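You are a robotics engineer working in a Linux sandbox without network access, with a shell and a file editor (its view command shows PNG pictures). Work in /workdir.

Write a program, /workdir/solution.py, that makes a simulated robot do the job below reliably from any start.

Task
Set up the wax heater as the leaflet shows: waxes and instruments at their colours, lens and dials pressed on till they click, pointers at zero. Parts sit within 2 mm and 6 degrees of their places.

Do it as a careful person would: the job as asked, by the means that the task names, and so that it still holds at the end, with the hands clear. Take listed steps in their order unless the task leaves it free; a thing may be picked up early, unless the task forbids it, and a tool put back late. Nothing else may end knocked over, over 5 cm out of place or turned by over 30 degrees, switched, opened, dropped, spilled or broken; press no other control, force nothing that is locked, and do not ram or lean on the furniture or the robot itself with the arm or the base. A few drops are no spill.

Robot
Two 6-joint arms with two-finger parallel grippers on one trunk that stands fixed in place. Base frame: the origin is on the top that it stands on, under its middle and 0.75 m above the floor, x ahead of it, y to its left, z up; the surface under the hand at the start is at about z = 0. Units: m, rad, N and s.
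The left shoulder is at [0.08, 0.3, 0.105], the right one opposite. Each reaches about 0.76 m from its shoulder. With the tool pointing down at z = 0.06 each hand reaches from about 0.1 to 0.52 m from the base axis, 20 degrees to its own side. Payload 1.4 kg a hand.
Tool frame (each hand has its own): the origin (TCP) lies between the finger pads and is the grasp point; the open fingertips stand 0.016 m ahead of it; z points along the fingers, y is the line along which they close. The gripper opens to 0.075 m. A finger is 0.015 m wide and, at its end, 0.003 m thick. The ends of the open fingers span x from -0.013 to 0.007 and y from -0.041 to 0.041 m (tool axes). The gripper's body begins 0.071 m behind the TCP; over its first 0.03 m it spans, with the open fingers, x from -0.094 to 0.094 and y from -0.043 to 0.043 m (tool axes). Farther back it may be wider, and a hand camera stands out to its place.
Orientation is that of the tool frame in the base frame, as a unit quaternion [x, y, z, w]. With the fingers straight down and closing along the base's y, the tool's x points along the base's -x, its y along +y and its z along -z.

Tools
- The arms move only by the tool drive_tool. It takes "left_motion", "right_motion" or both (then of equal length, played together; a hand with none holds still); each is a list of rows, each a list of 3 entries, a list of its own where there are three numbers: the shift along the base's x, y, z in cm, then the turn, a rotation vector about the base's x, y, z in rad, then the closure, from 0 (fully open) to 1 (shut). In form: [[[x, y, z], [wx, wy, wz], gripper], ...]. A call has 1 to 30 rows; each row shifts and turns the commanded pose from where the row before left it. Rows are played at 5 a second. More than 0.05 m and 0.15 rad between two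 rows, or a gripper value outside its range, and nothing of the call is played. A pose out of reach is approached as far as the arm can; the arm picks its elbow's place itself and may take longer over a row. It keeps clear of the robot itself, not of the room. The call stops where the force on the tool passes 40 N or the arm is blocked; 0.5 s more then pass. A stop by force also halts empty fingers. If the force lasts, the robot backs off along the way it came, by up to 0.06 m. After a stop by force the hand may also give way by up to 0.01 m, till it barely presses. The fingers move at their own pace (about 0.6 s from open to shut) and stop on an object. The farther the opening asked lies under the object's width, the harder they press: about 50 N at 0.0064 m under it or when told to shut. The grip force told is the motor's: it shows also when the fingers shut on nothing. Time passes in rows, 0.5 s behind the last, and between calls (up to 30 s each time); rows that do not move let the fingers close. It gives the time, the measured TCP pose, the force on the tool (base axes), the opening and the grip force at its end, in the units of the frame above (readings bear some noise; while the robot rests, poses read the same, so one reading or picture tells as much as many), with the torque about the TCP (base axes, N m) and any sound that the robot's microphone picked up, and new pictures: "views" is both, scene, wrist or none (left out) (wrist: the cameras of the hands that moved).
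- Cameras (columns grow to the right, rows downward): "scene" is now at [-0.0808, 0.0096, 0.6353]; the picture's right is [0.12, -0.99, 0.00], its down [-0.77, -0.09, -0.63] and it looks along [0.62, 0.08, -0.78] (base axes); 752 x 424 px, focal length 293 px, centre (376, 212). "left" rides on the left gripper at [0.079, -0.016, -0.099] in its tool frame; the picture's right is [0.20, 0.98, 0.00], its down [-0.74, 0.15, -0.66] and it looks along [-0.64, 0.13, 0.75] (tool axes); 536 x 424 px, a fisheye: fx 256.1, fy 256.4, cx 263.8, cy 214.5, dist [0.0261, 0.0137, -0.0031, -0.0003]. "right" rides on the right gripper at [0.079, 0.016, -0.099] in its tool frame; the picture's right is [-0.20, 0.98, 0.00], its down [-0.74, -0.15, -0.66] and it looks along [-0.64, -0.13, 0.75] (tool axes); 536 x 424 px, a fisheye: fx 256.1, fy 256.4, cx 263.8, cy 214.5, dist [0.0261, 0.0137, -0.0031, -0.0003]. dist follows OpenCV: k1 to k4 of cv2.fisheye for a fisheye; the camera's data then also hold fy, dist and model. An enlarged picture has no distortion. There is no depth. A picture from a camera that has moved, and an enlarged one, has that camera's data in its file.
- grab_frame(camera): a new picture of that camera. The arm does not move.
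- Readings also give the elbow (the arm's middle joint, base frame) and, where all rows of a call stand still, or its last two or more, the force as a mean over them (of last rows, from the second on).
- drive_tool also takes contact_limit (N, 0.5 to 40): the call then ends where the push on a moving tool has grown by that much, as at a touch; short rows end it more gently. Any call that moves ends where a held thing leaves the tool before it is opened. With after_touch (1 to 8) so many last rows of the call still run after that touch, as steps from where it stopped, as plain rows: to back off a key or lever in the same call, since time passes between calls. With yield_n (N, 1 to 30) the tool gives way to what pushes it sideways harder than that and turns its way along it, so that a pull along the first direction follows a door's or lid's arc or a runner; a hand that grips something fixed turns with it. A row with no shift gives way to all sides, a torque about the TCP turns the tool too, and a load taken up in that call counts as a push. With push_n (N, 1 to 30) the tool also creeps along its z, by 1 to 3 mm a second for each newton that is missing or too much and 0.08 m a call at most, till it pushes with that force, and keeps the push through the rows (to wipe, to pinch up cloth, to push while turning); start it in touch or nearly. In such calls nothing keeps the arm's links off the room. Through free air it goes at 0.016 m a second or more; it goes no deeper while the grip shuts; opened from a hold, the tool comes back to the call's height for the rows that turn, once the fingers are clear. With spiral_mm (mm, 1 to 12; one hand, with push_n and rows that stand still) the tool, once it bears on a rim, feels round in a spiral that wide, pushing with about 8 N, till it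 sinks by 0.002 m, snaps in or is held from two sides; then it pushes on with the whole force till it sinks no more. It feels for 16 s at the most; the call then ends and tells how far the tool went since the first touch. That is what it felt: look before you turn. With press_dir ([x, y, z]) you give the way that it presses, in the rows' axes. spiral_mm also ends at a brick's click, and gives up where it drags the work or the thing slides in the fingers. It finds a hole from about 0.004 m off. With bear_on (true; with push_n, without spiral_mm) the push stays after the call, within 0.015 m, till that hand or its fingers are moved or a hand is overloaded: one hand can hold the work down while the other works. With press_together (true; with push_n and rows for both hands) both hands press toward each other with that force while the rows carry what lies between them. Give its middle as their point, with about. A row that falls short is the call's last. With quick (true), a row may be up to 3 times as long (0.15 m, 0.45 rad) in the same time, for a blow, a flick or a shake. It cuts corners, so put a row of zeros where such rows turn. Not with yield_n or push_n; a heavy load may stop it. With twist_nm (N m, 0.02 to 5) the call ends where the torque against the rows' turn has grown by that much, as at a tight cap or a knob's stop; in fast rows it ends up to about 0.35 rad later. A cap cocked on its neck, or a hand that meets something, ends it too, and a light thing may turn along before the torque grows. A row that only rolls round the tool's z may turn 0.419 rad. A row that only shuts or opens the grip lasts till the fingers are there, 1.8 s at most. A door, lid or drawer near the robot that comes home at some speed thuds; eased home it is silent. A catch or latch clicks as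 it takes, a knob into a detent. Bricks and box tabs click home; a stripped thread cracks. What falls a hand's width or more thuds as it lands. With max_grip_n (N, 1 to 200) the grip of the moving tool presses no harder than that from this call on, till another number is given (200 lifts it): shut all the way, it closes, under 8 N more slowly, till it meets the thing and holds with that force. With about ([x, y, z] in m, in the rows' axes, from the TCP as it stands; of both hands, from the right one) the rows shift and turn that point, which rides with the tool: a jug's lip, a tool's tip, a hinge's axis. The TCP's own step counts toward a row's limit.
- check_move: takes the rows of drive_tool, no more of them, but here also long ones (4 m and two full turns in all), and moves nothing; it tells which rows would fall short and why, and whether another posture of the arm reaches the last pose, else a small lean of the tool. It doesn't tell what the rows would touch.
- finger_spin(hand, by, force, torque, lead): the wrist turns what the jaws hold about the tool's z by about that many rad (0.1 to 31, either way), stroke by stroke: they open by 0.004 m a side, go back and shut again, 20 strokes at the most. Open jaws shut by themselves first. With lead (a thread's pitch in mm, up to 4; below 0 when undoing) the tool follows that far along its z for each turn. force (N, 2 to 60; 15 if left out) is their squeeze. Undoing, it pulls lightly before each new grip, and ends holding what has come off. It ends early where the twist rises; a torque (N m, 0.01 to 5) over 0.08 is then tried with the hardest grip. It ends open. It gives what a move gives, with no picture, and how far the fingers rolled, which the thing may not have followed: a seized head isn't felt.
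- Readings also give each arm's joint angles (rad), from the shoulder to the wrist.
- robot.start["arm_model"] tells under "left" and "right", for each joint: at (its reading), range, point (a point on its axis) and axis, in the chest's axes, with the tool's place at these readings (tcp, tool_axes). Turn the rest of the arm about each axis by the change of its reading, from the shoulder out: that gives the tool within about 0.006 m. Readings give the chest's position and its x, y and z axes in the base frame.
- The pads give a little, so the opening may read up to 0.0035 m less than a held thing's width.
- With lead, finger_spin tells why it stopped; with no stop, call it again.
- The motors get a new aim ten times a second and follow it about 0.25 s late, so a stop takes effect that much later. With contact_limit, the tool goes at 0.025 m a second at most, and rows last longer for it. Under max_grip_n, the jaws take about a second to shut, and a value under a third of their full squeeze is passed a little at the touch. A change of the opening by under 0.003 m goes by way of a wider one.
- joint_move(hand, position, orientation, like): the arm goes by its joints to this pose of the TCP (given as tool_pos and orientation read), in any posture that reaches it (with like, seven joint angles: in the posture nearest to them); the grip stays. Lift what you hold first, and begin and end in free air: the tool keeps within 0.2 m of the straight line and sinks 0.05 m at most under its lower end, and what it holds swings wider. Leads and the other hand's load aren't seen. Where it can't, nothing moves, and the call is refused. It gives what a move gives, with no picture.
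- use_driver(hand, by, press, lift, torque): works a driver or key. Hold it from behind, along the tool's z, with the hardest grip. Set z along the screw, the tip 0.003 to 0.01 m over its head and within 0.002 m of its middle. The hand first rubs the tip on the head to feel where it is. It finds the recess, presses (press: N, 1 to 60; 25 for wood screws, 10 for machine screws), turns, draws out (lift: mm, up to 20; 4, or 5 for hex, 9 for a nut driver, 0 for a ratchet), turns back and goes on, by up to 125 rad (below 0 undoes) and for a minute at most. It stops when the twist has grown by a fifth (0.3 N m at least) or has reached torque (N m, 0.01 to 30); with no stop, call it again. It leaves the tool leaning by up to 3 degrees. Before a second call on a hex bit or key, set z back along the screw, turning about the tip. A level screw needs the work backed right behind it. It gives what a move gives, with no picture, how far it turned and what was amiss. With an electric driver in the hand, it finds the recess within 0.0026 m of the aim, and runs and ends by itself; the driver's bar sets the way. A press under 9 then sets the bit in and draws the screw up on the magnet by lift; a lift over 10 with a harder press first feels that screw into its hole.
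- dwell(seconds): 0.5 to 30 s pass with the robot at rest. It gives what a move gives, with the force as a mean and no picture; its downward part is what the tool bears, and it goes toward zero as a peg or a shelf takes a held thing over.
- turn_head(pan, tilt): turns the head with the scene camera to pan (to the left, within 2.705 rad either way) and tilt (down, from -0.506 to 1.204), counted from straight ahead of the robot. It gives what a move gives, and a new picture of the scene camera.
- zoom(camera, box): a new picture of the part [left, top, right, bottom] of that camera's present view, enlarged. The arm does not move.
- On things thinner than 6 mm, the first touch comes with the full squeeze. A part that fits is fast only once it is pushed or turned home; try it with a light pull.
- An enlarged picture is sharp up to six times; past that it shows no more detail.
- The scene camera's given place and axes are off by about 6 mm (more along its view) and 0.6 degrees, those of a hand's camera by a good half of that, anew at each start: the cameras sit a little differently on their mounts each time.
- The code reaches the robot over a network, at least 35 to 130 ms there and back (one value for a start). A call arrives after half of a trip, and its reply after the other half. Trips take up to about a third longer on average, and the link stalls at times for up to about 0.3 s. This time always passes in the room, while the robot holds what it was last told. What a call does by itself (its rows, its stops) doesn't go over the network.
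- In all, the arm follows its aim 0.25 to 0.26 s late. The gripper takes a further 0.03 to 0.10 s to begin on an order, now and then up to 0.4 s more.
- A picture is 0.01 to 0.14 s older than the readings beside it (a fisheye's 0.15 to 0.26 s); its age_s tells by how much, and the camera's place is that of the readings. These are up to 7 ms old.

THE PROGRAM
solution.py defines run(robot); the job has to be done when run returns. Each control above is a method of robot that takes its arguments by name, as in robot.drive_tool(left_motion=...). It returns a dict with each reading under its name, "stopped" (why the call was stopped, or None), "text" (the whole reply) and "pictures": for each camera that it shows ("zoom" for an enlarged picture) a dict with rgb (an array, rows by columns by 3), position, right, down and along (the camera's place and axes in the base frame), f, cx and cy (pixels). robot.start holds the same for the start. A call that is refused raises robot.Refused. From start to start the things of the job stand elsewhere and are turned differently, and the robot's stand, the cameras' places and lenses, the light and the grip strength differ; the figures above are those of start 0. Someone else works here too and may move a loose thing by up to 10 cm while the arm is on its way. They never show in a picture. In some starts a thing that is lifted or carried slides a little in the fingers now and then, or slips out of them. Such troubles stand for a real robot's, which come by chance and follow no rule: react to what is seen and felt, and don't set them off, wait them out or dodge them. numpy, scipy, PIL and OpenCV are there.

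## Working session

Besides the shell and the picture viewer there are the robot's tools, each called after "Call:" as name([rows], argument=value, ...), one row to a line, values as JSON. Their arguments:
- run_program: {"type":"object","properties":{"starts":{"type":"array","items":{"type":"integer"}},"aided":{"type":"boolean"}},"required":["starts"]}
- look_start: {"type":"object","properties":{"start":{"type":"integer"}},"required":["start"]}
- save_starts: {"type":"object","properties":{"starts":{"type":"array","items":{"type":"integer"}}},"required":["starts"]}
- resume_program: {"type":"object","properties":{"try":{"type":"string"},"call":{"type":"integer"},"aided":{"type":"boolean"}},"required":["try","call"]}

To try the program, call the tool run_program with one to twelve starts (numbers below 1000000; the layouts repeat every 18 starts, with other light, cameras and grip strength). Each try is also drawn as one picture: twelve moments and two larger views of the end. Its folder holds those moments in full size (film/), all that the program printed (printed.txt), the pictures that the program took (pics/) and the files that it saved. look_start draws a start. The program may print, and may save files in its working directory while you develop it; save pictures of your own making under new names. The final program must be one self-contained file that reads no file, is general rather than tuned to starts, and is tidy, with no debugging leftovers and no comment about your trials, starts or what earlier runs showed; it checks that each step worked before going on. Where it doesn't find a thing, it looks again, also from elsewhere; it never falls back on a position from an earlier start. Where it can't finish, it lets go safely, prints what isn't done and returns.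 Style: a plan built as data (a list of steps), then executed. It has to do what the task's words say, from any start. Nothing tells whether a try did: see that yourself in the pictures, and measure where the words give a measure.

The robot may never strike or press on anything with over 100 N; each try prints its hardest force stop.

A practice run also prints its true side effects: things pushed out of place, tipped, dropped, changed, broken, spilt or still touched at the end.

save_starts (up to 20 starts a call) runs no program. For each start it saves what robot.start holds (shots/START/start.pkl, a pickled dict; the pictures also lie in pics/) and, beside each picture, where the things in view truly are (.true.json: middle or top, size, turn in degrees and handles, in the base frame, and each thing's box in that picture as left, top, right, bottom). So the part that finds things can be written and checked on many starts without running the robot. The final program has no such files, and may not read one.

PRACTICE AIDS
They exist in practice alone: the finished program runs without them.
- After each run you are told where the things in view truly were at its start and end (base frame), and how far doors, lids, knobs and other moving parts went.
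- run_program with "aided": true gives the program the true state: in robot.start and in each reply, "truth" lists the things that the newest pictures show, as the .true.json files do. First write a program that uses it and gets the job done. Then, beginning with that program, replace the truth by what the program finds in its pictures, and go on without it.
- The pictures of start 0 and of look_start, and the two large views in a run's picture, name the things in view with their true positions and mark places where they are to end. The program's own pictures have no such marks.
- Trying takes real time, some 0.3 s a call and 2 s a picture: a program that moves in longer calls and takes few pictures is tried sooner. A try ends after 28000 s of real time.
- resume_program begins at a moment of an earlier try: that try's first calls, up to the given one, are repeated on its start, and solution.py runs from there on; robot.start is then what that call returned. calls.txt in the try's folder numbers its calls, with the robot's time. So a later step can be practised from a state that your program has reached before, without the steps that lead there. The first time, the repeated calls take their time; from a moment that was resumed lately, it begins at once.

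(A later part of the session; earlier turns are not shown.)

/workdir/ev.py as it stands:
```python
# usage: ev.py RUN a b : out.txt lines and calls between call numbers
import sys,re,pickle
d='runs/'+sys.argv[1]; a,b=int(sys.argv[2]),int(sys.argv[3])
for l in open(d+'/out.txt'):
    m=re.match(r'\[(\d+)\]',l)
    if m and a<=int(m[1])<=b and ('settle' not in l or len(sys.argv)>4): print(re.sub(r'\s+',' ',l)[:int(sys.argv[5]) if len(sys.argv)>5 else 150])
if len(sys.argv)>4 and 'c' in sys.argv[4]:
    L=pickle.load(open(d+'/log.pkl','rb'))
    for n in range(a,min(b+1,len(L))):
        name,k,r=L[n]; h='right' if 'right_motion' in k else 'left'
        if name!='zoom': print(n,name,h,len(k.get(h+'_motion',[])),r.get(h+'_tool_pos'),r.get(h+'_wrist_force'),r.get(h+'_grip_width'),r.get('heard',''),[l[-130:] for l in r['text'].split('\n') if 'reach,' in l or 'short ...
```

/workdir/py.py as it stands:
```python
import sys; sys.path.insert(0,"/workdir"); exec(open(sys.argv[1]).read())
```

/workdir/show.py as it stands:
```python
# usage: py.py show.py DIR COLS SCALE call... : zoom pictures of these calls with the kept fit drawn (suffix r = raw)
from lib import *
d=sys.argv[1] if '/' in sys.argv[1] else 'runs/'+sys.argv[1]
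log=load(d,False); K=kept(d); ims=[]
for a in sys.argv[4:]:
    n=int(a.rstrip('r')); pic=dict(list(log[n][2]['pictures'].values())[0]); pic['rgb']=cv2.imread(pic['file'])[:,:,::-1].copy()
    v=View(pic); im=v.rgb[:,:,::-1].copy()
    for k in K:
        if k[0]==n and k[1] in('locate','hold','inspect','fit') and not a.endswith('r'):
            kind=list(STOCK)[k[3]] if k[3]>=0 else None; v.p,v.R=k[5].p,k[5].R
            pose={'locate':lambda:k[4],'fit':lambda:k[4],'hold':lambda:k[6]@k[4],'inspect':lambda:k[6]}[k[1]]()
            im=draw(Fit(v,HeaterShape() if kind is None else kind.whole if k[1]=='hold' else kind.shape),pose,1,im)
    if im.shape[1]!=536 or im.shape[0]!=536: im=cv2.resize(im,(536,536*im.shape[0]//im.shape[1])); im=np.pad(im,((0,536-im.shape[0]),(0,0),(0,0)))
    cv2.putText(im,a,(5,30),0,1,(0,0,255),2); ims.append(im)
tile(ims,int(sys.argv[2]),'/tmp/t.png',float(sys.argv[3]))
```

Call:
run_program(starts=[43,41,8,13,14,15,16,17,20])

```text
start 43: the program ran to its end; ended at 945 s after 566 calls; force stops 0; side effects: none; picture: runs/016_start43/film.png
truly, at the start (base frame, m): wax heater middle [0.344, -0.254, 0.028], turned 173.0 degrees; steel wax pot middle [0.13, -0.076, 0.019], turned -135.0 degrees; red wax plug middle [0.153, -0.202, 0.013], turned -119.0 degrees; clear pot lid middle [0.487, 0.232, 0.012], turned -33.0 degrees; steel wax pot middle [0.442, -0.036, 0.027], turned 8.0 degrees; pink wax plug middle [0.449, 0.13, 0.021], turned 177.0 degrees; clear pot lid middle [0.214, -0.052, 0.012], turned 112.0 degrees; steel wax pot middle [0.374, 0.007, 0.027], turned -112.0 degrees; blue wax plug middle [0.508, 0.095, 0.013], turned 142.0 degrees; clear pot lid middle [0.336, -0.056, 0.019], turned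 18.0 degrees; steel wax pot middle [0.559, 0.006, 0.019], turned 167.0 degrees; green wax plug middle [0.568, 0.069, 0.013], turned -30.0 degrees; clear pot lid middle [0.267, 0.129, 0.02], turned -120.0 degrees; instrument stand middle [0.599, -0.62, 0.015], turned -102.0 degrees; orange waxing instrument middle [0.455, -0.51, 0.062], turned -90.0 degrees; purple waxing instrument middle [0.455, -0.58, 0.062], turned -90.0 degrees
truly, at the end (base frame, m): wax heater middle [0.344, -0.254, 0.028], turned 173.0 degrees; steel wax pot middle [0.318, -0.253, 0.043], turned 142.0 degrees; red wax plug middle [0.421, -0.267, 0.041], turned -19.0 degrees; clear pot lid middle [0.266, -0.246, 0.068], turned 95.0 degrees; steel wax pot middle [0.421, -0.266, 0.043], turned -30.0 degrees; pink wax plug middle [0.369, -0.259, 0.041], turned 65.0 degrees; clear pot lid middle [0.37, -0.259, 0.068], turned -135.0 degrees; steel wax pot middle [0.37, -0.258, 0.043], turned -149.0 degrees; blue wax plug middle [0.318, -0.253, 0.041], turned 45.0 degrees; clear pot lid middle [0.421, -0.266, 0.068], turned -170.0 degrees; steel wax pot middle [0.266, -0.247, 0.043], turned 145.0 degrees; green wax plug middle [0.266, -0.246, 0.041], turned 112.0 degrees; clear pot lid middle [0.318, -0.252, 0.068], turned -173.0 degrees; instrument stand middle [0.337, -0.306, 0.061], turned 173.0 degrees; orange waxing instrument middle [0.372, -0.31, 0.106], turned -82.0 degrees; purple waxing instrument middle [0.336, -0.306, 0.106], turned -67.0 degrees
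The wax heater is set up.

start 41: the program ran to its end; ended at 987 s after 580 calls; force stops 0; side effects: none; picture: runs/016_start41/film.png
truly, at the start (base frame, m): wax heater middle [0.35, -0.142, 0.028], turned -94.0 degrees; steel wax pot middle [0.472, -0.186, 0.019], turned -70.0 degrees; red wax plug middle [0.31, 0.245, 0.021], turned 135.0 degrees; clear pot lid middle [0.298, 0.35, 0.012], turned 74.0 degrees; steel wax pot middle [0.317, 0.012, 0.027], turned 113.0 degrees; pink wax plug middle [0.518, 0.175, 0.013], turned 90.0 degrees; clear pot lid middle [0.16, -0.111, 0.012], turned 147.0 degrees; steel wax pot middle [0.103, 0.114, 0.019], turned 35.0 degrees; blue wax plug middle [0.521, 0.221, 0.013], turned 85.0 degrees; clear pot lid middle [0.186, 0.167, 0.012], turned -71.0 degrees; steel wax pot middle [0.408, 0.19, 0.027], turned 40.0 degrees; green wax plug middle [0.218, -0.115, 0.013], turned -2.0 degrees; clear pot lid middle [0.38, 0.279, 0.016], turned 78.0 degrees; instrument stand middle [0.478, -0.574, 0.011], turned 172.0 degrees; orange waxing instrument middle [0.455, -0.41, 0.062], turned -90.0 degrees; purple waxing instrument middle [0.455, -0.48, 0.062], turned -90.0 degrees
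truly, at the end (base frame, m): wax heater middle [0.35, -0.142, 0.028], turned -94.0 degrees; steel wax pot middle [0.354, -0.117, 0.043], turned -58.0 degrees; red wax plug middle [0.357, -0.064, 0.041], turned -124.0 degrees; clear pot lid middle [0.348, -0.221, 0.068], turned -2.0 degrees; steel wax pot middle [0.357, -0.064, 0.043], turned 108.0 degrees; pink wax plug middle [0.355, -0.119, 0.041], turned -90.0 degrees; clear pot lid middle [0.357, -0.064, 0.068], turned 175.0 degrees; steel wax pot middle [0.348, -0.22, 0.043], turned -13.0 degrees; blue wax plug middle [0.349, -0.17, 0.041], turned -147.0 degrees; clear pot lid middle [0.354, -0.116, 0.068], turned -119.0 degrees; steel wax pot middle [0.351, -0.169, 0.043], turned -53.0 degrees; clear pot lid middle [0.352, -0.169, 0.068], turned -73.0 degrees; instrument stand middle [0.403, -0.146, 0.061], turned -94.0 degrees; orange waxing instrument middle [0.405, -0.11, 0.106], turned -48.0 degrees; purple waxing instrument middle [0.403, -0.146, 0.106], turned 33.0 degrees; teal waxing instrument middle [0.401, -0.182, 0.106], turned 11.0 degrees
The wax heater is set up.

start 8: the program ran to its end; ended at 876 s after 535 calls; force stops 0; side effects: none; picture: runs/016_start8/film.png
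truly, at the start (base frame, m): wax heater middle [0.334, -0.219, 0.028], turned 5.0 degrees; steel wax pot middle [0.247, 0.215, 0.019], turned -1.0 degrees; red wax plug middle [0.54, 0.027, 0.013], turned -17.0 degrees; clear pot lid middle [0.111, -0.057, 0.012], turned 93.0 degrees; steel wax pot middle [0.22, -0.067, 0.024], turned 104.0 degrees; pink wax plug middle [0.362, 0.015, 0.021], turned 93.0 degrees; clear pot lid middle [0.296, -0.065, 0.02], turned -176.0 degrees; steel wax pot middle [0.578, 0.213, 0.019], turned -43.0 degrees; blue wax plug middle [0.451, -0.342, 0.013], turned 163.0 degrees; clear pot lid middle [0.176, 0.069, 0.012], turned 72.0 degrees; steel wax pot middle [0.283, 0.023, 0.027], turned 145.0 degrees; green wax plug middle [0.114, 0.044, 0.013], turned -96.0 degrees; clear pot lid middle [0.344, 0.116, 0.02], turned 137.0 degrees; instrument stand middle [0.392, -0.407, 0.023], turned 84.0 degrees; orange waxing instrument middle [0.455, -0.51, 0.062], turned -90.0 degrees; purple waxing instrument middle [0.455, -0.58, 0.062], turned -90.0 degrees
truly, at the end (base frame, m): wax heater middle [0.334, -0.219, 0.028], turned 5.0 degrees; steel wax pot middle [0.361, -0.214, 0.043], turned -57.0 degrees; red wax plug middle [0.258, -0.225, 0.041], turned -11.0 degrees; clear pot lid middle [0.309, -0.219, 0.068], turned 54.0 degrees; steel wax pot middle [0.257, -0.223, 0.043], turned 124.0 degrees; pink wax plug middle [0.307, -0.219, 0.041], turned 68.0 degrees; clear pot lid middle [0.257, -0.223, 0.068], turned 173.0 degrees; steel wax pot middle [0.412, -0.21, 0.043], turned -151.0 degrees; blue wax plug middle [0.36, -0.214, 0.041], turned -178.0 degrees; clear pot lid middle [0.412, -0.21, 0.068], turned 32.0 degrees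; steel wax pot middle [0.309, -0.219, 0.043], turned 100.0 degrees; green wax plug middle [0.411, -0.211, 0.041], turned -149.0 degrees; clear pot lid middle [0.361, -0.215, 0.068], turned 97.0 degrees; instrument stand middle [0.33, -0.167, 0.061], turned 5.0 degrees; orange waxing instrument middle [0.294, -0.17, 0.106], turned -26.0 degrees; purple waxing instrument middle [0.33, -0.167, 0.106], turned -56.0 degrees
The wax heater is set up.

start 13: the program ran to its end; ended at 1061 s after 645 calls; force stops 0; side effects: none; picture: runs/016_start13/film.png
truly, at the start (base frame, m): wax heater middle [0.388, -0.031, 0.028], turned -98.0 degrees; steel wax pot middle [0.499, 0.334, 0.024], turned 41.0 degrees; red wax plug middle [0.396, 0.287, 0.021], turned 3.0 degrees; clear pot lid middle [0.464, 0.453, 0.012], turned 111.0 degrees; steel wax pot middle [0.248, 0.179, 0.027], turned -73.0 degrees; pink wax plug middle [0.203, 0.267, 0.014], turned 90.0 degrees; clear pot lid middle [0.637, 0.219, 0.012], turned 80.0 degrees; steel wax pot middle [0.34, 0.325, 0.027], turned 30.0 degrees; blue wax plug middle [0.258, 0.05, 0.013], turned -41.0 degrees; clear pot lid middle [0.44, 0.209, 0.02], turned -77.0 degrees; steel wax pot middle [0.299, 0.255, 0.027], turned 154.0 degrees; green wax plug middle [0.249, 0.323, 0.021], turned 121.0 degrees; clear pot lid middle [0.256, 0.102, 0.016], turned -170.0 degrees; instrument stand middle [0.22, -0.107, 0.015], turned -30.0 degrees; orange waxing instrument middle [0.447, -0.345, 0.062], turned -92.0 degrees; purple waxing instrument middle [0.445, -0.415, 0.062], turned -92.0 degrees
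truly, at the end (base frame, m): wax heater middle [0.388, -0.031, 0.028], turned -98.0 degrees; steel wax pot middle [0.379, -0.109, 0.043], turned 10.0 degrees; red wax plug middle [0.4, 0.045, 0.041], turned 36.0 degrees; clear pot lid middle [0.395, -0.006, 0.068], turned 14.0 degrees; steel wax pot middle [0.402, 0.046, 0.043], turned -60.0 degrees; pink wax plug middle [0.393, -0.007, 0.041], turned 37.0 degrees; clear pot lid middle [0.378, -0.109, 0.068], turned 19.0 degrees; steel wax pot middle [0.387, -0.057, 0.043], turned -68.0 degrees; blue wax plug middle [0.385, -0.057, 0.041], turned -79.0 degrees; clear pot lid middle [0.402, 0.046, 0.068], turned -115.0 degrees; steel wax pot middle [0.395, -0.006, 0.043], turned 115.0 degrees; green wax plug middle [0.377, -0.109, 0.041], turned 53.0 degrees; clear pot lid middle [0.387, -0.056, 0.068], turned 8.0 degrees; instrument stand middle [0.44, -0.038, 0.061], turned -98.0 degrees; orange waxing instrument middle [0.446, -0.002, 0.106], turned -56.0 degrees; purple waxing instrument middle [0.441, -0.038, 0.106], turned 28.0 degrees
The wax heater is set up.

start 14: the program ran to its end; ended at 1362 s after 865 calls; force stops 0; side effects: none; picture: runs/016_start14/film.png
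truly, at the start (base frame, m): wax heater middle [0.385, -0.232, 0.028], turned -83.0 degrees; steel wax pot middle [0.272, 0.02, 0.027], turned 116.0 degrees; red wax plug middle [0.474, 0.067, 0.021], turned -150.0 degrees; clear pot lid middle [0.161, -0.066, 0.012], turned -166.0 degrees; steel wax pot middle [0.09, 0.127, 0.019], turned 174.0 degrees; pink wax plug middle [0.409, 0.227, 0.013], turned -74.0 degrees; clear pot lid middle [0.183, 0.003, 0.012], turned -147.0 degrees; steel wax pot middle [0.47, -0.051, 0.027], turned 78.0 degrees; blue wax plug middle [0.223, -0.244, 0.013], turned 95.0 degrees; clear pot lid middle [0.172, 0.181, 0.012], turned 166.0 degrees; steel wax pot middle [0.128, -0.142, 0.019], turned -80.0 degrees; green wax plug middle [0.308, 0.084, 0.021], turned -90.0 degrees; clear pot lid middle [0.551, 0.095, 0.012], turned -57.0 degrees; instrument stand middle [0.446, -0.649, 0.022], turned -39.0 degrees; orange waxing instrument middle [0.459, -0.516, 0.062], turned -90.0 degrees; purple waxing instrument middle [0.459, -0.586, 0.062], turned -90.0 degrees
truly, at the end (base frame, m): wax heater middle [0.385, -0.232, 0.028], turned -83.0 degrees; steel wax pot middle [0.385, -0.206, 0.043], turned 77.0 degrees; red wax plug middle [0.379, -0.153, 0.041], turned -40.0 degrees; clear pot lid middle [0.384, -0.206, 0.068], turned -158.0 degrees; steel wax pot middle [0.397, -0.31, 0.043], turned 90.0 degrees; pink wax plug middle [0.383, -0.205, 0.041], turned -23.0 degrees; clear pot lid middle [0.391, -0.258, 0.068], turned -172.0 degrees; steel wax pot middle [0.378, -0.155, 0.043], turned 64.0 degrees; blue wax plug middle [0.389, -0.257, 0.041], turned 41.0 degrees; clear pot lid middle [0.379, -0.155, 0.068], turned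 111.0 degrees; steel wax pot middle [0.391, -0.258, 0.043], turned -103.0 degrees; green wax plug middle [0.396, -0.309, 0.041], turned -143.0 degrees; clear pot lid middle [0.397, -0.31, 0.068], turned -6.0 degrees; instrument stand middle [0.446, -0.649, 0.022], turned -39.0 degrees; orange waxing instrument middle [0.459, -0.516, 0.062], turned -90.0 degrees; purple waxing instrument middle [0.459, -0.586, 0.062], turned -90.0 degrees
Stopped: gave up on the lens on the lamp
Not done: lens on the lamp, left dial at zero, right dial at zero, stand in its frame, orange instrument in its ring, purple instrument in its ring, teal instrument in its ring

start 15: the program ran to its end; ended at 1106 s after 688 calls; force stops 0; side effects: none; picture: runs/016_start15/film.png
truly, at the start (base frame, m): wax heater middle [0.399, 0.067, 0.028], turned -83.0 degrees; steel wax pot middle [0.506, 0.376, 0.023], turned -59.0 degrees; red wax plug middle [0.334, 0.5, 0.013], turned -2.0 degrees; clear pot lid middle [0.279, 0.553, 0.012], turned -70.0 degrees; steel wax pot middle [0.268, 0.421, 0.027], turned -37.0 degrees; pink wax plug middle [0.455, 0.277, 0.021], turned 42.0 degrees; clear pot lid middle [0.43, 0.46, 0.02], turned 25.0 degrees; steel wax pot middle [0.144, 0.222, 0.019], turned -79.0 degrees; blue wax plug middle [0.448, 0.226, 0.021], turned 47.0 degrees; clear pot lid middle [0.185, 0.295, 0.012], turned 90.0 degrees; steel wax pot middle [0.199, 0.391, 0.019], turned -127.0 degrees; green wax plug middle [0.326, 0.405, 0.021], turned 145.0 degrees; clear pot lid middle [0.242, 0.005, 0.012], turned -92.0 degrees; instrument stand middle [0.216, -0.3, 0.021], turned -36.0 degrees; orange waxing instrument middle [0.455, -0.21,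 0.062], turned -90.0 degrees; purple waxing instrument middle [0.455, -0.28, 0.062], turned -90.0 degrees
truly, at the end (base frame, m): wax heater middle [0.399, 0.067, 0.028], turned -83.0 degrees; steel wax pot middle [0.404, 0.041, 0.043], turned -110.0 degrees; red wax plug middle [0.394, 0.146, 0.041], turned 85.0 degrees; clear pot lid middle [0.41, -0.01, 0.068], turned 162.0 degrees; steel wax pot middle [0.393, 0.145, 0.043], turned -91.0 degrees; pink wax plug middle [0.398, 0.095, 0.041], turned 64.0 degrees; clear pot lid middle [0.405, 0.042, 0.068], turned -14.0 degrees; steel wax pot middle [0.41, -0.01, 0.043], turned -118.0 degrees; blue wax plug middle [0.403, 0.042, 0.041], turned 69.0 degrees; clear pot lid middle [0.398, 0.093, 0.068], turned 37.0 degrees; steel wax pot middle [0.398, 0.093, 0.043], turned 134.0 degrees; green wax plug middle [0.411, -0.011, 0.041], turned 135.0 degrees; clear pot lid middle [0.394, 0.146, 0.068], turned -70.0 degrees; instrument stand middle [0.452, 0.073, 0.061], turned -83.0 degrees; orange waxing instrument middle [0.447, 0.109, 0.106], turned -178.0 degrees; purple waxing instrument middle [0.452, 0.073, 0.106], turned -69.0 degrees
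The wax heater is set up.

start 16: the program ran to its end; ended at 858 s after 544 calls; force stops 0; side effects: none; picture: runs/016_start16/film.png
truly, at the start (base frame, m): wax heater middle [0.378, -0.03, 0.028], turned -88.0 degrees; steel wax pot middle [0.452, 0.446, 0.019], turned 27.0 degrees; red wax plug middle [0.095, 0.169, 0.013], turned -143.0 degrees; clear pot lid middle [0.161, 0.057, 0.012], turned -117.0 degrees; steel wax pot middle [0.483, 0.233, 0.027], turned 65.0 degrees; pink wax plug middle [0.383, 0.448, 0.013], turned 123.0 degrees; clear pot lid middle [0.287, 0.344, 0.02], turned 67.0 degrees; steel wax pot middle [0.345, 0.202, 0.027], turned -116.0 degrees; blue wax plug middle [0.407, 0.295, 0.021], turned -44.0 degrees; clear pot lid middle [0.311, 0.138, 0.02], turned 75.0 degrees; steel wax pot middle [0.5, 0.323, 0.024], turned 125.0 degrees; green wax plug middle [0.323, 0.409, 0.013], turned 71.0 degrees; clear pot lid middle [0.246, -0.048, 0.012], turned 31.0 degrees; instrument stand middle [0.324, -0.223, 0.023], turned -154.0 degrees; orange waxing instrument middle [0.444, -0.319, 0.062], turned -84.0 degrees; purple waxing instrument middle [0.452, -0.388, 0.062], turned -84.0 degrees
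truly, at the end (base frame, m): wax heater middle [0.378, -0.03, 0.028], turned -88.0 degrees; steel wax pot middle [0.381, -0.056, 0.043], turned -48.0 degrees; clear pot lid middle [0.383, -0.107, 0.068], turned -130.0 degrees; steel wax pot middle [0.379, -0.005, 0.043], turned 31.0 degrees; pink wax plug middle [0.379, -0.006, 0.041], turned -159.0 degrees; clear pot lid middle [0.379, -0.005, 0.068], turned -5.0 degrees; steel wax pot middle [0.378, 0.048, 0.043], turned -159.0 degrees; blue wax plug middle [0.382, -0.056, 0.041], turned -11.0 degrees; clear pot lid middle [0.378, 0.048, 0.068], turned 47.0 degrees; steel wax pot middle [0.383, -0.108, 0.043], turned 111.0 degrees; green wax plug middle [0.384, -0.109, 0.041], turned 59.0 degrees; clear pot lid middle [0.382, -0.056, 0.068], turned 33.0 degrees; instrument stand middle [0.43, -0.029, 0.061], turned -88.0 degrees; orange waxing instrument middle [0.43, 0.007, 0.106], turned -66.0 degrees; purple waxing instrument middle [0.43, -0.029, 0.106], turned -21.0 degrees; teal waxing instrument middle [0.432, -0.065, 0.106], turned -36.0 degrees
The wax heater is set up.

start 17: the program ran to its end; ended at 642 s after 251 calls; force stops 0; side effects: none; picture: runs/016_start17/film.png
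truly, at the start (base frame, m): wax heater middle [0.401, 0.164, 0.028], turned -88.0 degrees; steel wax pot middle [0.124, 0.416, 0.019], turned 140.0 degrees; red wax plug middle [0.566, 0.447, 0.013], turned 63.0 degrees; clear pot lid middle [0.534, 0.558, 0.012], turned -107.0 degrees; steel wax pot middle [0.298, 0.455, 0.027], turned -80.0 degrees; pink wax plug middle [0.244, 0.403, 0.021], turned -14.0 degrees; clear pot lid middle [0.47, 0.401, 0.02], turned 73.0 degrees; steel wax pot middle [0.281, 0.335, 0.027], turned -62.0 degrees; blue wax plug middle [0.205, 0.125, 0.013], turned 132.0 degrees; clear pot lid middle [0.167, 0.49, 0.012], turned -148.0 degrees; steel wax pot middle [0.4, 0.669, 0.019], turned -23.0 degrees; green wax plug middle [0.378, 0.319, 0.021], turned 129.0 degrees; clear pot lid middle [0.161, 0.6, 0.012], turned -167.0 degrees; instrument stand middle [0.378, -0.147, 0.023], turned -90.0 degrees; orange waxing instrument middle [0.455, -0.11, 0.062], turned -90.0 degrees; purple waxing instrument middle [0.455, -0.18, 0.062], turned -90.0 degrees
truly, at the end (base frame, m): wax heater middle [0.401, 0.164, 0.028], turned -88.0 degrees; steel wax pot middle [0.124, 0.416, 0.019], turned 140.0 degrees; red wax plug middle [0.566, 0.447, 0.013], turned 63.0 degrees; clear pot lid middle [0.534, 0.558, 0.012], turned -107.0 degrees; steel wax pot middle [0.403, 0.19, 0.043], turned -123.0 degrees; pink wax plug middle [0.244, 0.403, 0.021], turned -14.0 degrees; clear pot lid middle [0.47, 0.401, 0.02], turned 73.0 degrees; steel wax pot middle [0.401, 0.242, 0.043], turned 164.0 degrees; blue wax plug middle [0.205, 0.125, 0.013], turned 132.0 degrees; clear pot lid middle [0.167, 0.49, 0.012], turned -148.0 degrees; steel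 wax pot middle [0.405, 0.138, 0.043], turned -111.0 degrees; green wax plug middle [0.378, 0.319, 0.021], turned 129.0 degrees; clear pot lid middle [0.161, 0.6, 0.012], turned -167.0 degrees; instrument stand middle [0.378, -0.147, 0.023], turned -90.0 degrees; orange waxing instrument middle [0.455, -0.11, 0.062], turned -90.0 degrees; purple waxing instrument middle [0.455, -0.18, 0.062], turned -90.0 degrees
Stopped: gave up on the pot in the green well
Not done: pot in the green well, red wax in its pot, pink wax in its pot, blue wax in its pot, green wax in its pot, lid on the red wax, lid on the pink wax, lid on the blue wax, lid on the green wax, lens on the lamp, left dial at zero, right dial at zero, stand in its frame, orange instrument in its ring, purple instrument in its ring, teal instrument in its ring

start 20: the program ran to its end; ended at 909 s after 562 calls; force stops 0; side effects: none; picture: runs/016_start20/film.png
truly, at the start (base frame, m): wax heater middle [0.333, -0.142, 0.028], turned -96.0 degrees; steel wax pot middle [0.349, 0.133, 0.027], turned -100.0 degrees; red wax plug middle [0.165, 0.291, 0.013], turned -168.0 degrees; clear pot lid middle [0.158, -0.127, 0.012], turned -59.0 degrees; steel wax pot middle [0.152, 0.185, 0.019], turned 106.0 degrees; pink wax plug middle [0.2, 0.079, 0.013], turned 91.0 degrees; clear pot lid middle [0.323, 0.056, 0.02], turned -18.0 degrees; steel wax pot middle [0.282, 0.227, 0.027], turned -81.0 degrees; blue wax plug middle [0.462, -0.111, 0.013], turned -37.0 degrees; clear pot lid middle [0.395, 0.327, 0.012], turned 29.0 degrees; steel wax pot middle [0.416, 0.085, 0.027], turned -53.0 degrees; green wax plug middle [0.077, 0.028, 0.013], turned -56.0 degrees; clear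 pot lid middle [0.543, 0.231, 0.012], turned -11.0 degrees; instrument stand middle [0.186, -0.489, 0.015], turned -83.0 degrees; orange waxing instrument middle [0.455, -0.41, 0.062], turned -90.0 degrees; purple waxing instrument middle [0.455, -0.48, 0.062], turned -90.0 degrees
truly, at the end (base frame, m): wax heater middle [0.333, -0.142, 0.028], turned -96.0 degrees; steel wax pot middle [0.338, -0.116, 0.043], turned -118.0 degrees; red wax plug middle [0.343, -0.065, 0.041], turned -24.0 degrees; clear pot lid middle [0.338, -0.117, 0.068], turned 146.0 degrees; steel wax pot middle [0.332, -0.168, 0.043], turned 40.0 degrees; pink wax plug middle [0.34, -0.116, 0.041], turned -48.0 degrees; clear pot lid middle [0.344, -0.064, 0.068], turned -24.0 degrees; steel wax pot middle [0.327, -0.22, 0.043], turned -116.0 degrees; blue wax plug middle [0.334, -0.168, 0.041], turned -45.0 degrees; clear pot lid middle [0.333, -0.168, 0.068], turned 68.0 degrees; steel wax pot middle [0.343, -0.064, 0.043], turned -74.0 degrees; green wax plug middle [0.327, -0.222, 0.041], turned -152.0 degrees; clear pot lid middle [0.326, -0.221, 0.068], turned -123.0 degrees; instrument stand middle [0.385, -0.148, 0.061], turned -96.0 degrees; orange waxing instrument middle [0.388, -0.112, 0.106], turned -51.0 degrees; purple waxing instrument middle [0.384, -0.148, 0.106], turned 9.0 degrees
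The wax heater is set up.
```

```bash
cd /workdir; for d in runs/016_*; do echo "== $d $(grep -c STEP $d/out.txt) $(grep -c relay $d/out.txt)"; grep TROUBLE $d/out.txt | cut -c1-60 | head -7 | tr '\n' ';'; echo; done; grep -n "survey" runs/016_start14/out.txt | head -2 | cut -c1-520; python3 ev.py 016_start17 105 150 | cut -c1-150
```

```text
== runs/016_start13 28 3
[177] TROUBLE the heater is not where it was;[183] TROUBLE the heater is not where it was;[189] TROUBLE the heater is not where it was;[195] TROUBLE the heater is not where it was;[201] TROUBLE the heater is not where it was;[218] TROUBLE the heater is not where it was;
== runs/016_start14 28 6

== runs/016_start15 29 0
[47] TROUBLE the pot is not in the hand;[62] TROUBLE no way to see it;[110] TROUBLE no way to see it;[166] TROUBLE no way to see it;[234] TROUBLE no pot where it was seen;
== runs/016_start16 20 0

== runs/016_start17 17 4
[109] TROUBLE no pot where it was seen;[127] TROUBLE no pot where it was seen;[145] TROUBLE no pot where it was seen;[173] TROUBLE no pot where it was seen;[201] TROUBLE the pot is not in the hand;[211] TROUBLE the pot is not in the hand;[219] TROUBLE no pot where it was seen;
== runs/016_start20 23 2
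[93] TROUBLE the hand is held up;
== runs/016_start41 24 3

== runs/016_start43 25 6

== runs/016_start8 23 1
[253] TROUBLE stopped in row 8 (right hand): the held thing ;[255] TROUBLE the plug is not in the hand;
5:[14] survey [ 384.6 -231.8    0. ] inst:0.96(459,-516,1.0) inst:0.96(458,-585,1.0) inst:0.96(459,-445,1.0) stan:0.80(445,-648,1.0) dial:0.92(78,-557,1.0) plug:0.90(473,67,1.0) dial:0.89(330,-466,1.0) plug:0.85(308,84,1.0) plug:0.85(223,-244,1.0) lens:0.84(203,-488,0.0) pot:0.84(271,20,1.0) pot:0.84(128,-142,1.0) pot:0.80(91,128,1.0) plug:0.77(408,227,1.0) lid:0.68(547,95,1.0) pot:0.68(468,-51,1.0) lid:0.64(172,181,1.0) lid:0.58(161,-65,1.0) lid:0.58(184,4,1.0)
[107] locate pot 0.36 [-11.4 22.2 7. ] 0.891 False 
[109] mat 0.932 [ 0. -1.7 -0. -0. 0. -0.2] 
[109] locate pot 0.102 [ 4. 16.1 -1.2] 1 True 
[109] TROUBLE no pot where it was seen 
[109] STEP pot in the green well 212 
[117] survey [401.3 162.9 0. ] stan:0.92(379,-147,1.0) inst:0.98(455,-110,1.0) inst:0.97(455,-180,1.0) inst:0.96(455,-40,1.0) lens:0.94(102,-43,1.0) p
[119] heater 0.923 0.911 [-0.1 0.8 -0.2 1.9 5.2 -2.4] 
[120] seated pot in the red well 0.712 0.807 0.79 [ 0.6 -0.2 0. ] 
[121] seated pot in the pink well 0.731 0.798 0.673 [ 0.6 -0.5 0. ] 
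[122] seated pot in the blue well 0.747 0.62 0.309 [ 0.3 -0.2 -0. ] 
[122] STEP pot in the green well 251 
[122] move right 12 relay [414.4 56.8 18.5] 36 [29, 40] 
[125] locate pot 0.322 [-24.8 23.9 1.6] 0.858 False 
[127] mat 0.834 [-0. -1.6 -0. -0. 0. -2.9] 
[127] locate pot 0.28 [27.3 -1. 4.1] -0.0048 True 
[127] TROUBLE no pot where it was seen 
[127] STEP pot in the green well 268 
[135] survey [401.2 163.7 0. ] stan:0.92(379,-147,1.0) inst:0.98(455,-110,1.0) inst:0.97(455,-180,1.0) inst:0.96(455,-40,1.0) lens:0.93(102,-43,1.0) p
[137] heater 0.867 0.718 [ 0.5 -2.2 0.8 -2.9 2.1 0.1] 
[138] seated pot in the red well 0.851 0.793 0.746 [0. 0.3 0. ] 
[139] seated pot in the pink well 0.759 0.798 0.51 [0.1 0.3 0. ] 
[140] seated pot in the blue well 0.752 0.798 0.652 [ 0.2 -0.2 -0. ] 
[140] STEP pot in the green well 309 
[140] move right 11.8 relay [304. 57.9 17.8] 36 [40, 40] 
[143] mat 0.84 [-0. -3.2 -0. -0. 0. -0.5] 
[143] locate pot 0.083 [10.9 4.1 0.9] 0.000618 True 
[145] mat 0.991 [-0. 2.9 -0. -0. 0. 2.1] 
[145] locate pot 0.323 [ 3. 2.7 -3.9] -0.0575 True 
[145] TROUBLE no pot where it was seen 
[145] STEP pot in the green well 327 
```

```bash
cd /workdir; n=$(grep "STEP lens" runs/016_start14/out.txt | head -1 | sed 's/\[\([0-9]*\)\].*/\1/'); python3 ev.py 016_start14 $n $((n+110)) | cut -c1-150 | head -50
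```

```text
[344] seated lid on the green wax 0.658 1 0.541 [-0.1 -0.1 0. ] 
[344] STEP lens on the lamp 548 
[344] move right 19.3 relay [ 203.5 -495. 8.1] 16 [1, 0] 
[347] mat 0.966 [-0.3 0. -0. 0. -0. -7.7] 
[347] locate lens 0.57 [-0.9 -0.2 -1.5] 0.916 False 
[347] mat 0.966 [-0. 0. -0. 0. -0. -0.1] 
[347] move right 3.73 last [ 201.7 -489.5 3.2] 16 [13, 10] 
[349] locate lens 0.55 [ 0. -3.9 -2.5] 0.999 True 
[349] move right 3.62 last [ 202.1 -490.7 0. ] 16 [0, 0] 
[351] locate lens 0.648 [-1.3 2.7 4.4] 0.874 False 
[351] move right 3.82 last [ 203.8 -488. 3.9] 16 [19, 10] 
[353] mat 0.888 [ 1.8 -0. -0. 0. 0. 0.4] 
[353] locate lens 0.672 [ 0.8 -0.2 -1.3] 0.906 False 
[353] mat 0.888 [ 0. -0. -0. 0. -0. 0.] 
[360] gripped 15.7 44.9 
[363] hold 0.556 [ 1.5 -1. 4.2 -37.2 -2.7 7. ] 15 
[364] heater 0.889 0.815 [ 1.2 -0.3 -0.1 -1.3 -1.6 0.3] 
[366] heater 0.902 0.784 [ 0. -1. -0.5 -3.2 4.7 -4.6] 
[367] down [-0.3 -0.6 9. -0.6 1.4 -0.4] [-1.3, -0.4, -0.3] 
[368] down [ 2.3 0.4 4.6 2.9 -6. 0.1] [1.0, 0.7, 5.9] 
[369] down [ 2. 1. 4.5 2.4 -4. 2. ] [-1.5, -1.5, 4.7] 
[372] hold 0.66 [ -0.6 0.3 0.6 -25.9 -8.4 7.5] 15 
[373] heater 0.885 0.821 [ 0.3 0.9 0.3 -2.2 -8.6 2.6] 
[375] heater 0.902 0.791 [-0.1 -1.2 -0.4 -2.3 4.9 -2.5] 
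[377] down [-1.1 -1. 9. 1.9 2.8 2.2] [0.2, -0.1, 1.0] 
[378] down [-0.2 0.3 3.2 3. -2.9 4.4] [-0.1, 1.1, 4.3] 
[379] down [-1.2 -0.6 2.6 6.4 1.6 0.8] [-1.8, -1.3, 4.4] 
[380] down [-2.7 -0.3 1.8 3.5 5.3 2.3] [-0.6, -0.4, 10.4] 
[381] down [-6.9 -1.3 -2.5 -3.1 24.5 7. ] [0.3, 0.7, 13.7] 
[382] down [-7. -1.2 -2.9 -1.2 26.9 3.3] [-0.5, -0.2, 19.6] 
[385] hold 0.699 [ 0. 0.4 -0.4 -14.6 -3.1 3.5] 14.7 
[386] heater 0.891 0.817 [ 0.1 1.2 0.1 -3.2 -9. 2.7] 
[388] heater 0.895 0.791 [-0.1 -0.7 -0.2 -3. 5.1 -1.2] 
[390] down [ 1.1 0.9 9.2 -0.9 -0.9 1.4] [0.9, 0.4, 1.1] 
[391] down [ 1.8 1.1 4.6 2.6 -6.3 -2. ] [0.9, 0.3, 6.8] 
[392] down [ 1.6 1.4 4.6 4.2 -3.8 -2.3] [0.6, 0.2, 7.7] 
[395] hold 0.712 [ -0.8 0.2 0.8 -15.9 -3.9 4. ] 14.7 
[396] heater 0.893 0.822 [ 0.4 0.1 0.2 -1.7 -9.1 -1.1] 
[398] heater 0.887 0.798 [-0.6 -0.1 -0.5 -3.1 5.2 1.4] 
[399] down [ 0.5 -1.1 8.9 -1.2 -1.7 1.1] [0.8, 1.7, 0.1] 
[400] down [ 1.3 -1.2 3.6 0.2 -7.6 -0.6] [0.1, 0.3, 3.4] 
[401] down [ 0.2 -1.3 2.9 1.3 -3.2 -1. ] [1.1, 0.0, 5.7] 
[402] down [-1.4 -0.7 1.6 -2. 2.4 0.9] [0.3, -0.2, 9.2] 
[403] down [-6.1 -2.7 -2.7 -9.4 27.4 1.2] [-0.4, 0.4, 12.7] 
[404] down [-6. -2.7 -3. -6.9 25.8 -0.5] [0.3, 0.0, 20.4] 
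[407] hold 0.672 [ -0.9 0.2 0.8 -13.3 -4.5 3.7] 14.7 
[408] heater 0.887 0.811 [ 0.4 0.6 0.2 -2.5 -8.6 0.5] 
[410] heater 0.893 0.796 [-0.3 -0.3 -0.3 -2.5 3.3 -0. ] 
[413] down [-1.2 1.2 8.8 1.9 0.4 1.8] [-0.3, 0.4, -0.3] 
[414] down [ 0.5 1.1 3. 3.9 -7.4 -1.8] [0.3, 0.6, 5.5] 
```

```bash
cd /workdir; python3 show.py 016_start14 4 0.6 347 349r 351r 353r 363 372r 385r 407r; cp /tmp/t.png /tmp/a.png;  python3 show.py 016_start13 4 0.6 177 183 218 220; python3 -c "
import cv2,numpy as np
cv2.imwrite('/tmp/t.png',np.vstack([cv2.imread('/tmp/a.png'),cv2.imread('/tmp/t.png')]))"; python3 ev.py 016_start13 165 228 | cut -c1-120 | grep -v "STEP\|TROUB\|hold"
```

```text
[165] down [ 3.8 -9.3 19.7 -49.6 -29. -6.2] [-2.8, 3.5, 6.2] 
[169] heater 0.778 0.66 [-0.6 1.6 0.3 0.4 -9.1 8.5] 
[172] heater 0.833 0.645 [ -2.7 -1.2 -0.7 -7.9 25. -10.2] 
[175] heater 0.738 0.846 [ 0.3 -1.5 -1.8 -17.4 16.9 -2.4] 
[177] heater 0.441 0.793 [ 0.9 0.8 -1. -13.7 6. 3.6] 
[181] heater 0.762 0.805 [ 0.4 -0.4 -1.8 -13.1 11.8 1.9] 
[183] heater 0.441 0.806 [ 1.9 0.5 -0.7 -14.6 -0.8 -11.9] 
[187] heater 0.761 0.805 [ 0. 0.8 -1.5 -9.3 9.8 0.6] 
[189] heater 0.434 0.805 [ 2. -0. -0.5 -11.7 -2.5 -7.3] 
[193] heater 0.769 0.805 [ 0.4 -0.3 -1.2 -6.9 6.9 0.1] 
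[195] heater 0.449 0.782 [ 2.2 0.6 -0.3 -8. -4.8 -1.5] 
[199] heater 0.783 0.829 [ 0.1 0. -1.4 -6. 5.3 0.8] 
[201] heater 0.442 0.793 [ 1.1 0.1 -0.2 -6.9 -4.9 -3.5] 
[205] heater 0.777 0.805 [-0.2 0.1 -1. -4.3 4.1 -0.3] 
[207] heater 0.488 0.794 [ 1.2 -0.1 -0. -9.9 -3. -12.3] 
[210] down [-0.1 -0.2 25.4 -0.3 -5.4 3. ] [-1.2, 0.6, -0.9] 
[211] down [ 0.3 -0.8 18.8 -8.3 -8.2 3.5] [0.2, 0.6, 0.6] 
[212] down [ 5.4 -2.5 17.7 -33. -40.7 20.6] [-3.2, 3.4, 6.2] 
[216] heater 0.714 0.851 [ 0.1 0.9 -0.6 -4.4 4.3 14.1] 
[218] heater 0.43 0.822 [-2.7 1. -0.4 -1. 8. -6.7] 
[222] heater 0.717 0.776 [-0.4 0.3 -0.9 -3.2 4. -0.2] 
[224] heater 0.476 0.809 [-0.2 1.1 -0.1 -1.8 1.5 6.6] 
[225] down [ 0.2 -0.6 24.8 0.9 -0.4 -3.7] [-0.1, -0.5, -0.1] 
[226] down [ 0.7 -1.5 17.9 -3.7 -4. -1.4] [-0.1, -0.1, 0.8] 
[227] down [ 0.7 -1.6 -0.8 -4. -5.8 -1.2] [-0.9, 0.8, 1.1] Traceback (most recent call last):
  File "/workdir/show.py", line 6, in <module>
    n=int(a.rstrip('r')); pic=dict(list(log[n][2]['pictures'].values())[0]); pic['rgb']=cv2.imread(pic['file'])[:,:,::-1].copy()
                                   ~~~~~~~~~~~~~~~~~~~~~~~~~~~~~~~~~~~~^^^
IndexError: list index out of range
```

View /tmp/t.png

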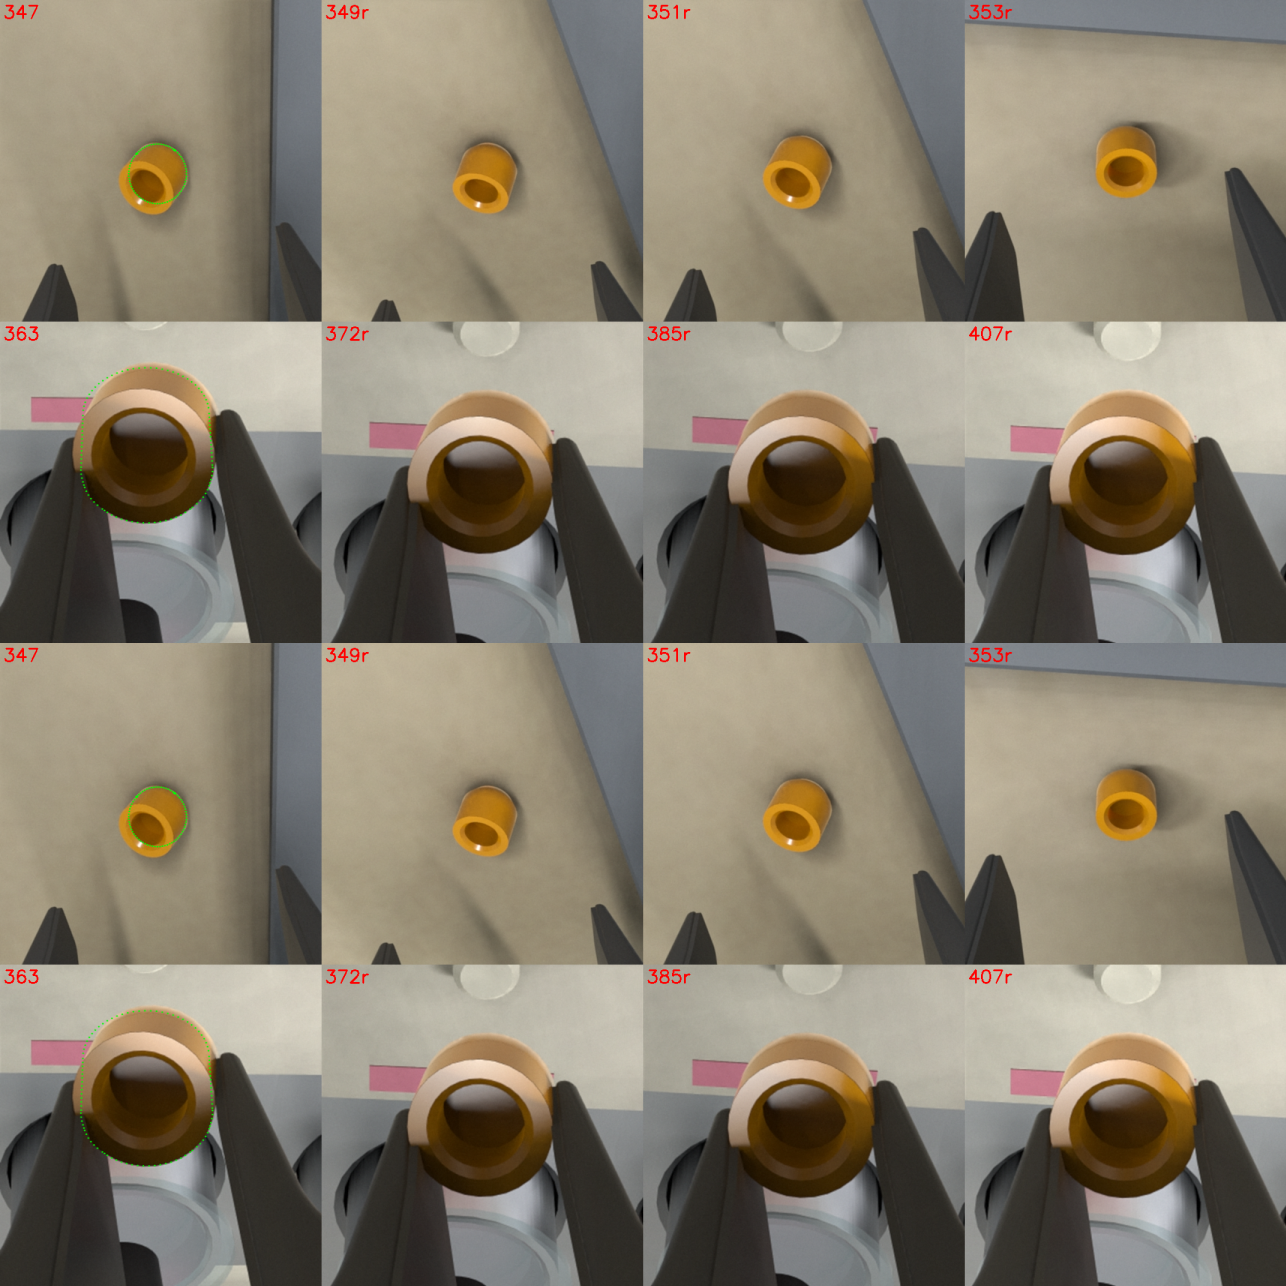

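```bash
cd /workdir; cat src/turned.py | sed -n 1,64p; cat getv.py show.py; sed -n '/^class DialShape/,/^RING_X/p' src/shapes.py
```

```text
# ---------------------------------------------------------------- outlines
SKIP, MARKED, PLAIN, CREASE, WHITE = -1, 0, 1, 2, 3


class Turned:
    """A solid of revolution. Its profile runs from the bottom's middle out, up and in again, in mm:
    radius, height, the tag of the face that begins there, and how that corner shows between two
    visible faces (0 not, 1 faintly, 2 clearly, 3 as the foot of that face). slack: how well its size is known."""

    def __init__(self, profile, tone=DARK_TONE, step=0.0012, slack=0.00006):
        self.slack = slack
        self.tones = [tone, PLAIN_TONE, CREASE_TONE, LIGHT_TONE]
        table = np.array(profile, float)
        self.corner, self.face = table[:, :2] / 1000, table[:-1, 2].astype(int)
        self.crease = np.array([SKIP, CREASE, PLAIN, MARKED])[table[:, 3].astype(int)]
        self.run = np.diff(self.corner, axis=0)
        self.normal = self.run[:, ::-1] * [1, -1] / np.linalg.norm(self.run, axis=1, keepdims=True)
        self.level = (self.normal * self.corner[:-1]).sum(1)
        self.step = step
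        count = np.ceil(2 * np.pi * self.corner[1:-1, 0] / step).astype(int)
        self.ring = np.repeat(np.arange(1, len(table) - 1), count)
        self.angle = np.concatenate([np.linspace(0, 2 * np.pi, n, endpoint=False) for n in count])

    def hides(self, points, eye):
        """Whether the solid lies between each point and the eye."""
        p, d = points[:, None], (eye - points)[:, None]
        nr, nz = self.normal.T
        k, m = self.level - nz * p[..., 2], -nz * d[..., 2]
        a = nr ** 2 * (d[..., :2] ** 2).sum(2) - m * m + 1e-18
        b = nr ** 2 * (p[..., :2] * d[..., :2]).sum(2) - k * m
        root = b * b - a * (nr ** 2 * (p[..., :2] ** 2).sum(2) - k * k)
        hit = np.zeros(len(points), bool)
        for sign in (1, -1):
            t = (sign * np.sqrt(np.maximum(root, 0)) - b) / a
            at = p + d * t[..., None]
            rz = np.stack([np.hypot(at[..., 0], at[..., 1]), at[..., 2]], -1) - self.corner[:-1]
            along = (rz * self.run).sum(2) / (self.run ** 2).sum(1)
            hit |= ((t > 0) & (t < 1) & (along >= 0) & (along <= 1) & (np.abs((rz * self.normal).sum(2)) < 1e-6)).any(1)
        return hit

    def edges(self, eye):
        def spun(rz, angle):
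            return np.column_stack([rz[..., 0] * np.cos(angle), rz[..., 0] * np.sin(angle), rz[..., 1] + 0 * angle])

        i, angle = self.ring, self.angle
        points, before, after = (spun(rz, angle) for rz in (self.corner[i], self.normal[i - 1], self.normal[i]))
        sees_before, sees_after = (((eye - points) * n).sum(1) > 0 for n in (before, after))
        tags = np.where(sees_before & sees_after, self.crease[i],
                        np.where(sees_after, self.face[i], np.where(sees_before, self.face[i - 1], SKIP)))
        tangents = np.column_stack([-np.sin(angle), np.cos(angle), 0 * angle]) * np.where(sees_after, 1, -1)[:, None]
        rows, outward = [np.column_stack([points, tangents, tags])], [(before + after) / 2]
        for k, (nr, nz) in enumerate(self.normal):
            c = (self.level[k] - nz * eye[2]) / (nr * np.hypot(eye[0], eye[1]) + 1e-12)
            if nr > 0.01 and abs(c) < 1:
                for side in (1, -1):
                    at = np.array([np.arctan2(eye[1], eye[0]) + side * np.arccos(c)])
                    ends = [spun(self.corner[j], at)[0] for j in (k, k + 1)][::side]
                    rows.append(segment(*ends, self.step, self.face[k]))
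                    outward.append(np.repeat(spun(self.normal[k], at), len(rows[-1]), 0))
        rows, outward = np.vstack(rows), np.vstack(outward)
        used = rows[:, 6] != SKIP
        return rows[used][~self.hides(rows[used, :3] + outward[used] * 1e-4, eye)]
from meas import *
_c={}
def get(d,n,grow=6):
    d=d if '/' in d else 'runs/'+d
    if d not in _c: _c[d]=load(d,False),kept(d)
    log,K=_c[d]
    pic=dict(list(log[n][2]['pictures'].values())[0]); pic['rgb']=cv2.imread(pic['file'])[:,:,::-1].copy(); v=View(pic)
    k=[k for k in K if k[0]==n and k[1] in('locate','hold','inspect','fit')][0]; v.p,v.R=k[5].p,k[5].R
    v.mask=v.blank(); v.k=k
    if k[1]=='hold':
        v.tool=k[6]; w=[r[k[2]+'_grip_width'] for a,b,r in log[:n] if k[2]+'_grip_width' in r][-1]; v.width=w
        for f in Fingers(w).both: v.paint(v.mask,k[6]@f.rings.reshape(-1,3),grow)
    return v,(k[6]@k[4] if k[1]=='hold' else k[6] if k[1]=='inspect' else k[4])
def profile(v,pose,R=22,H=(-5,27),s=24,gain=1):
    e=pose.inv@v.p; side=unit(np.cross(Z,e))
    r,z=np.meshgrid(np.arange(-R*s,R*s)/s,np.arange(H[1]*s,H[0]*s,-1)/s)
    im=sample(v.rgb,v.project(pose@((r[...,None]*side+z[...,None]*Z)/1000)))[:,:,::-1].astype(float)
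    im=np.clip((im-np.median(im))*gain+128 if gain>1 else im,0,255).astype(np.uint8).copy()
    for a in range(-R,R+1):
        for b in range(H[0],H[1]+1): cv2.circle(im,((a+R)*s,(H[1]-b)*s),2 if a%5==0 and b%5==0 else 0,(0,0,255),-1)
    return im
# usage: py.py show.py DIR COLS SCALE call... : zoom pictures of these calls with the kept fit drawn (suffix r = raw)
from lib import *
d=sys.argv[1] if '/' in sys.argv[1] else 'runs/'+sys.argv[1]
log=load(d,False); K=kept(d); ims=[]
for a in sys.argv[4:]:
    n=int(a.rstrip('r')); pic=dict(list(log[n][2]['pictures'].values())[0]); pic['rgb']=cv2.imread(pic['file'])[:,:,::-1].copy()
    v=View(pic); im=v.rgb[:,:,::-1].copy()
    for k in K:
        if k[0]==n and k[1] in('locate','hold','inspect','fit') and not a.endswith('r'):
            kind=list(STOCK)[k[3]] if k[3]>=0 else None; v.p,v.R=k[5].p,k[5].R
            pose={'locate':lambda:k[4],'fit':lambda:k[4],'hold':lambda:k[6]@k[4],'inspect':lambda:k[6]}[k[1]]()
            im=draw(Fit(v,HeaterShape() if kind is None else kind.whole if k[1]=='hold' else kind.shape),pose,1,im)
    if im.shape[1]!=536 or im.shape[0]!=536: im=cv2.resize(im,(536,536*im.shape[0]//im.shape[1])); im=np.pad(im,((0,536-im.shape[0]),(0,0),(0,0)))
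    cv2.putText(im,a,(5,30),0,1,(0,0,255),2); ims.append(im)
tile(ims,int(sys.argv[2]),'/tmp/t.png',float(sys.argv[3]))
class DialShape(Turned):
    """The dial, with its pointer along y and twelve ribs round its lower part."""

    def __init__(self):
        super().__init__([(0, 0, MARKED, 0), (12.47, 0, MARKED, 0), (12.47, 11.3, MARKED, 0), (12.47, 14.5, MARKED, 1),
                          (11.03, 16, MARKED, 1), (0, 16, SKIP, 0)])
        self.pointer = rectangle(-0.0013, 0.0013, 0.0019, 0.0112, 0.0162, 0.0007, WHITE)

    def edges(self, eye):
        rows = super().edges(eye)
        rib = np.where(rows[:, 5] == 0, np.abs(np.cos(6 * np.arctan2(rows[:, 1], rows[:, 0]))), 0.75)
        rows[:, :2] *= 1 + 0.049 * (rib * (rows[:, 2] < 0.0113))[:, None]
        return np.vstack([rows, self.pointer[:len(self.pointer) * (eye[2] > 0.03)]])


class LidShape(Turned):
    """The lid: a dark knob on a clear disc, through which its spigot shows."""

    def __init__(self):
        knob = [(6.45, 8.9, MARKED, 3), (7.6, 21.9, MARKED, 1), (6.5, 23, MARKED, 1), (0, 23, SKIP, 0)]
        super().__init__([(0, 6, SKIP, 0), (19.5, 6, PLAIN, 0), (19.5, 8, PLAIN, 1)] + knob)
        self.knob = Turned([(0, 8.9, SKIP, 0)] + knob)
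        self.spigot = Turned([(0, 0, SKIP, 0), (13, 0, CREASE, 0), (15.1, 2.65, CREASE, 0), (15.1, 6, CREASE, 0), (0, 6, SKIP, 0)])

    def edges(self, eye):
        under = self.spigot.edges(eye)
        return np.vstack([super().edges(eye), under[~self.knob.hides(under[:, :3], eye)]])


# Chroma: the logarithms of red and of blue over green, in neutral light.
CHROMA = {'red': (0.97, -0.08), 'pink': (0.41, 0.10), 'blue': (-0.55, 0.56), 'green': (-0.60, -0.50),
          'amber': (0.45, -1.5), 'orange': (0.75, -0.95), 'purple': (0.45, 0.8), 'teal': (-1.1, 0.0)}
TABLE_CHROMA, CREAM_CHROMA = np.array([0.075, -0.16]), np.array([0.035, -0.09])
WAXES, HANDLES = ('red', 'pink', 'blue', 'green'), ('orange', 'purple', 'teal')
RING_X, RING_TOP = (-0.036, 0.0, 0.036), 0.030
```

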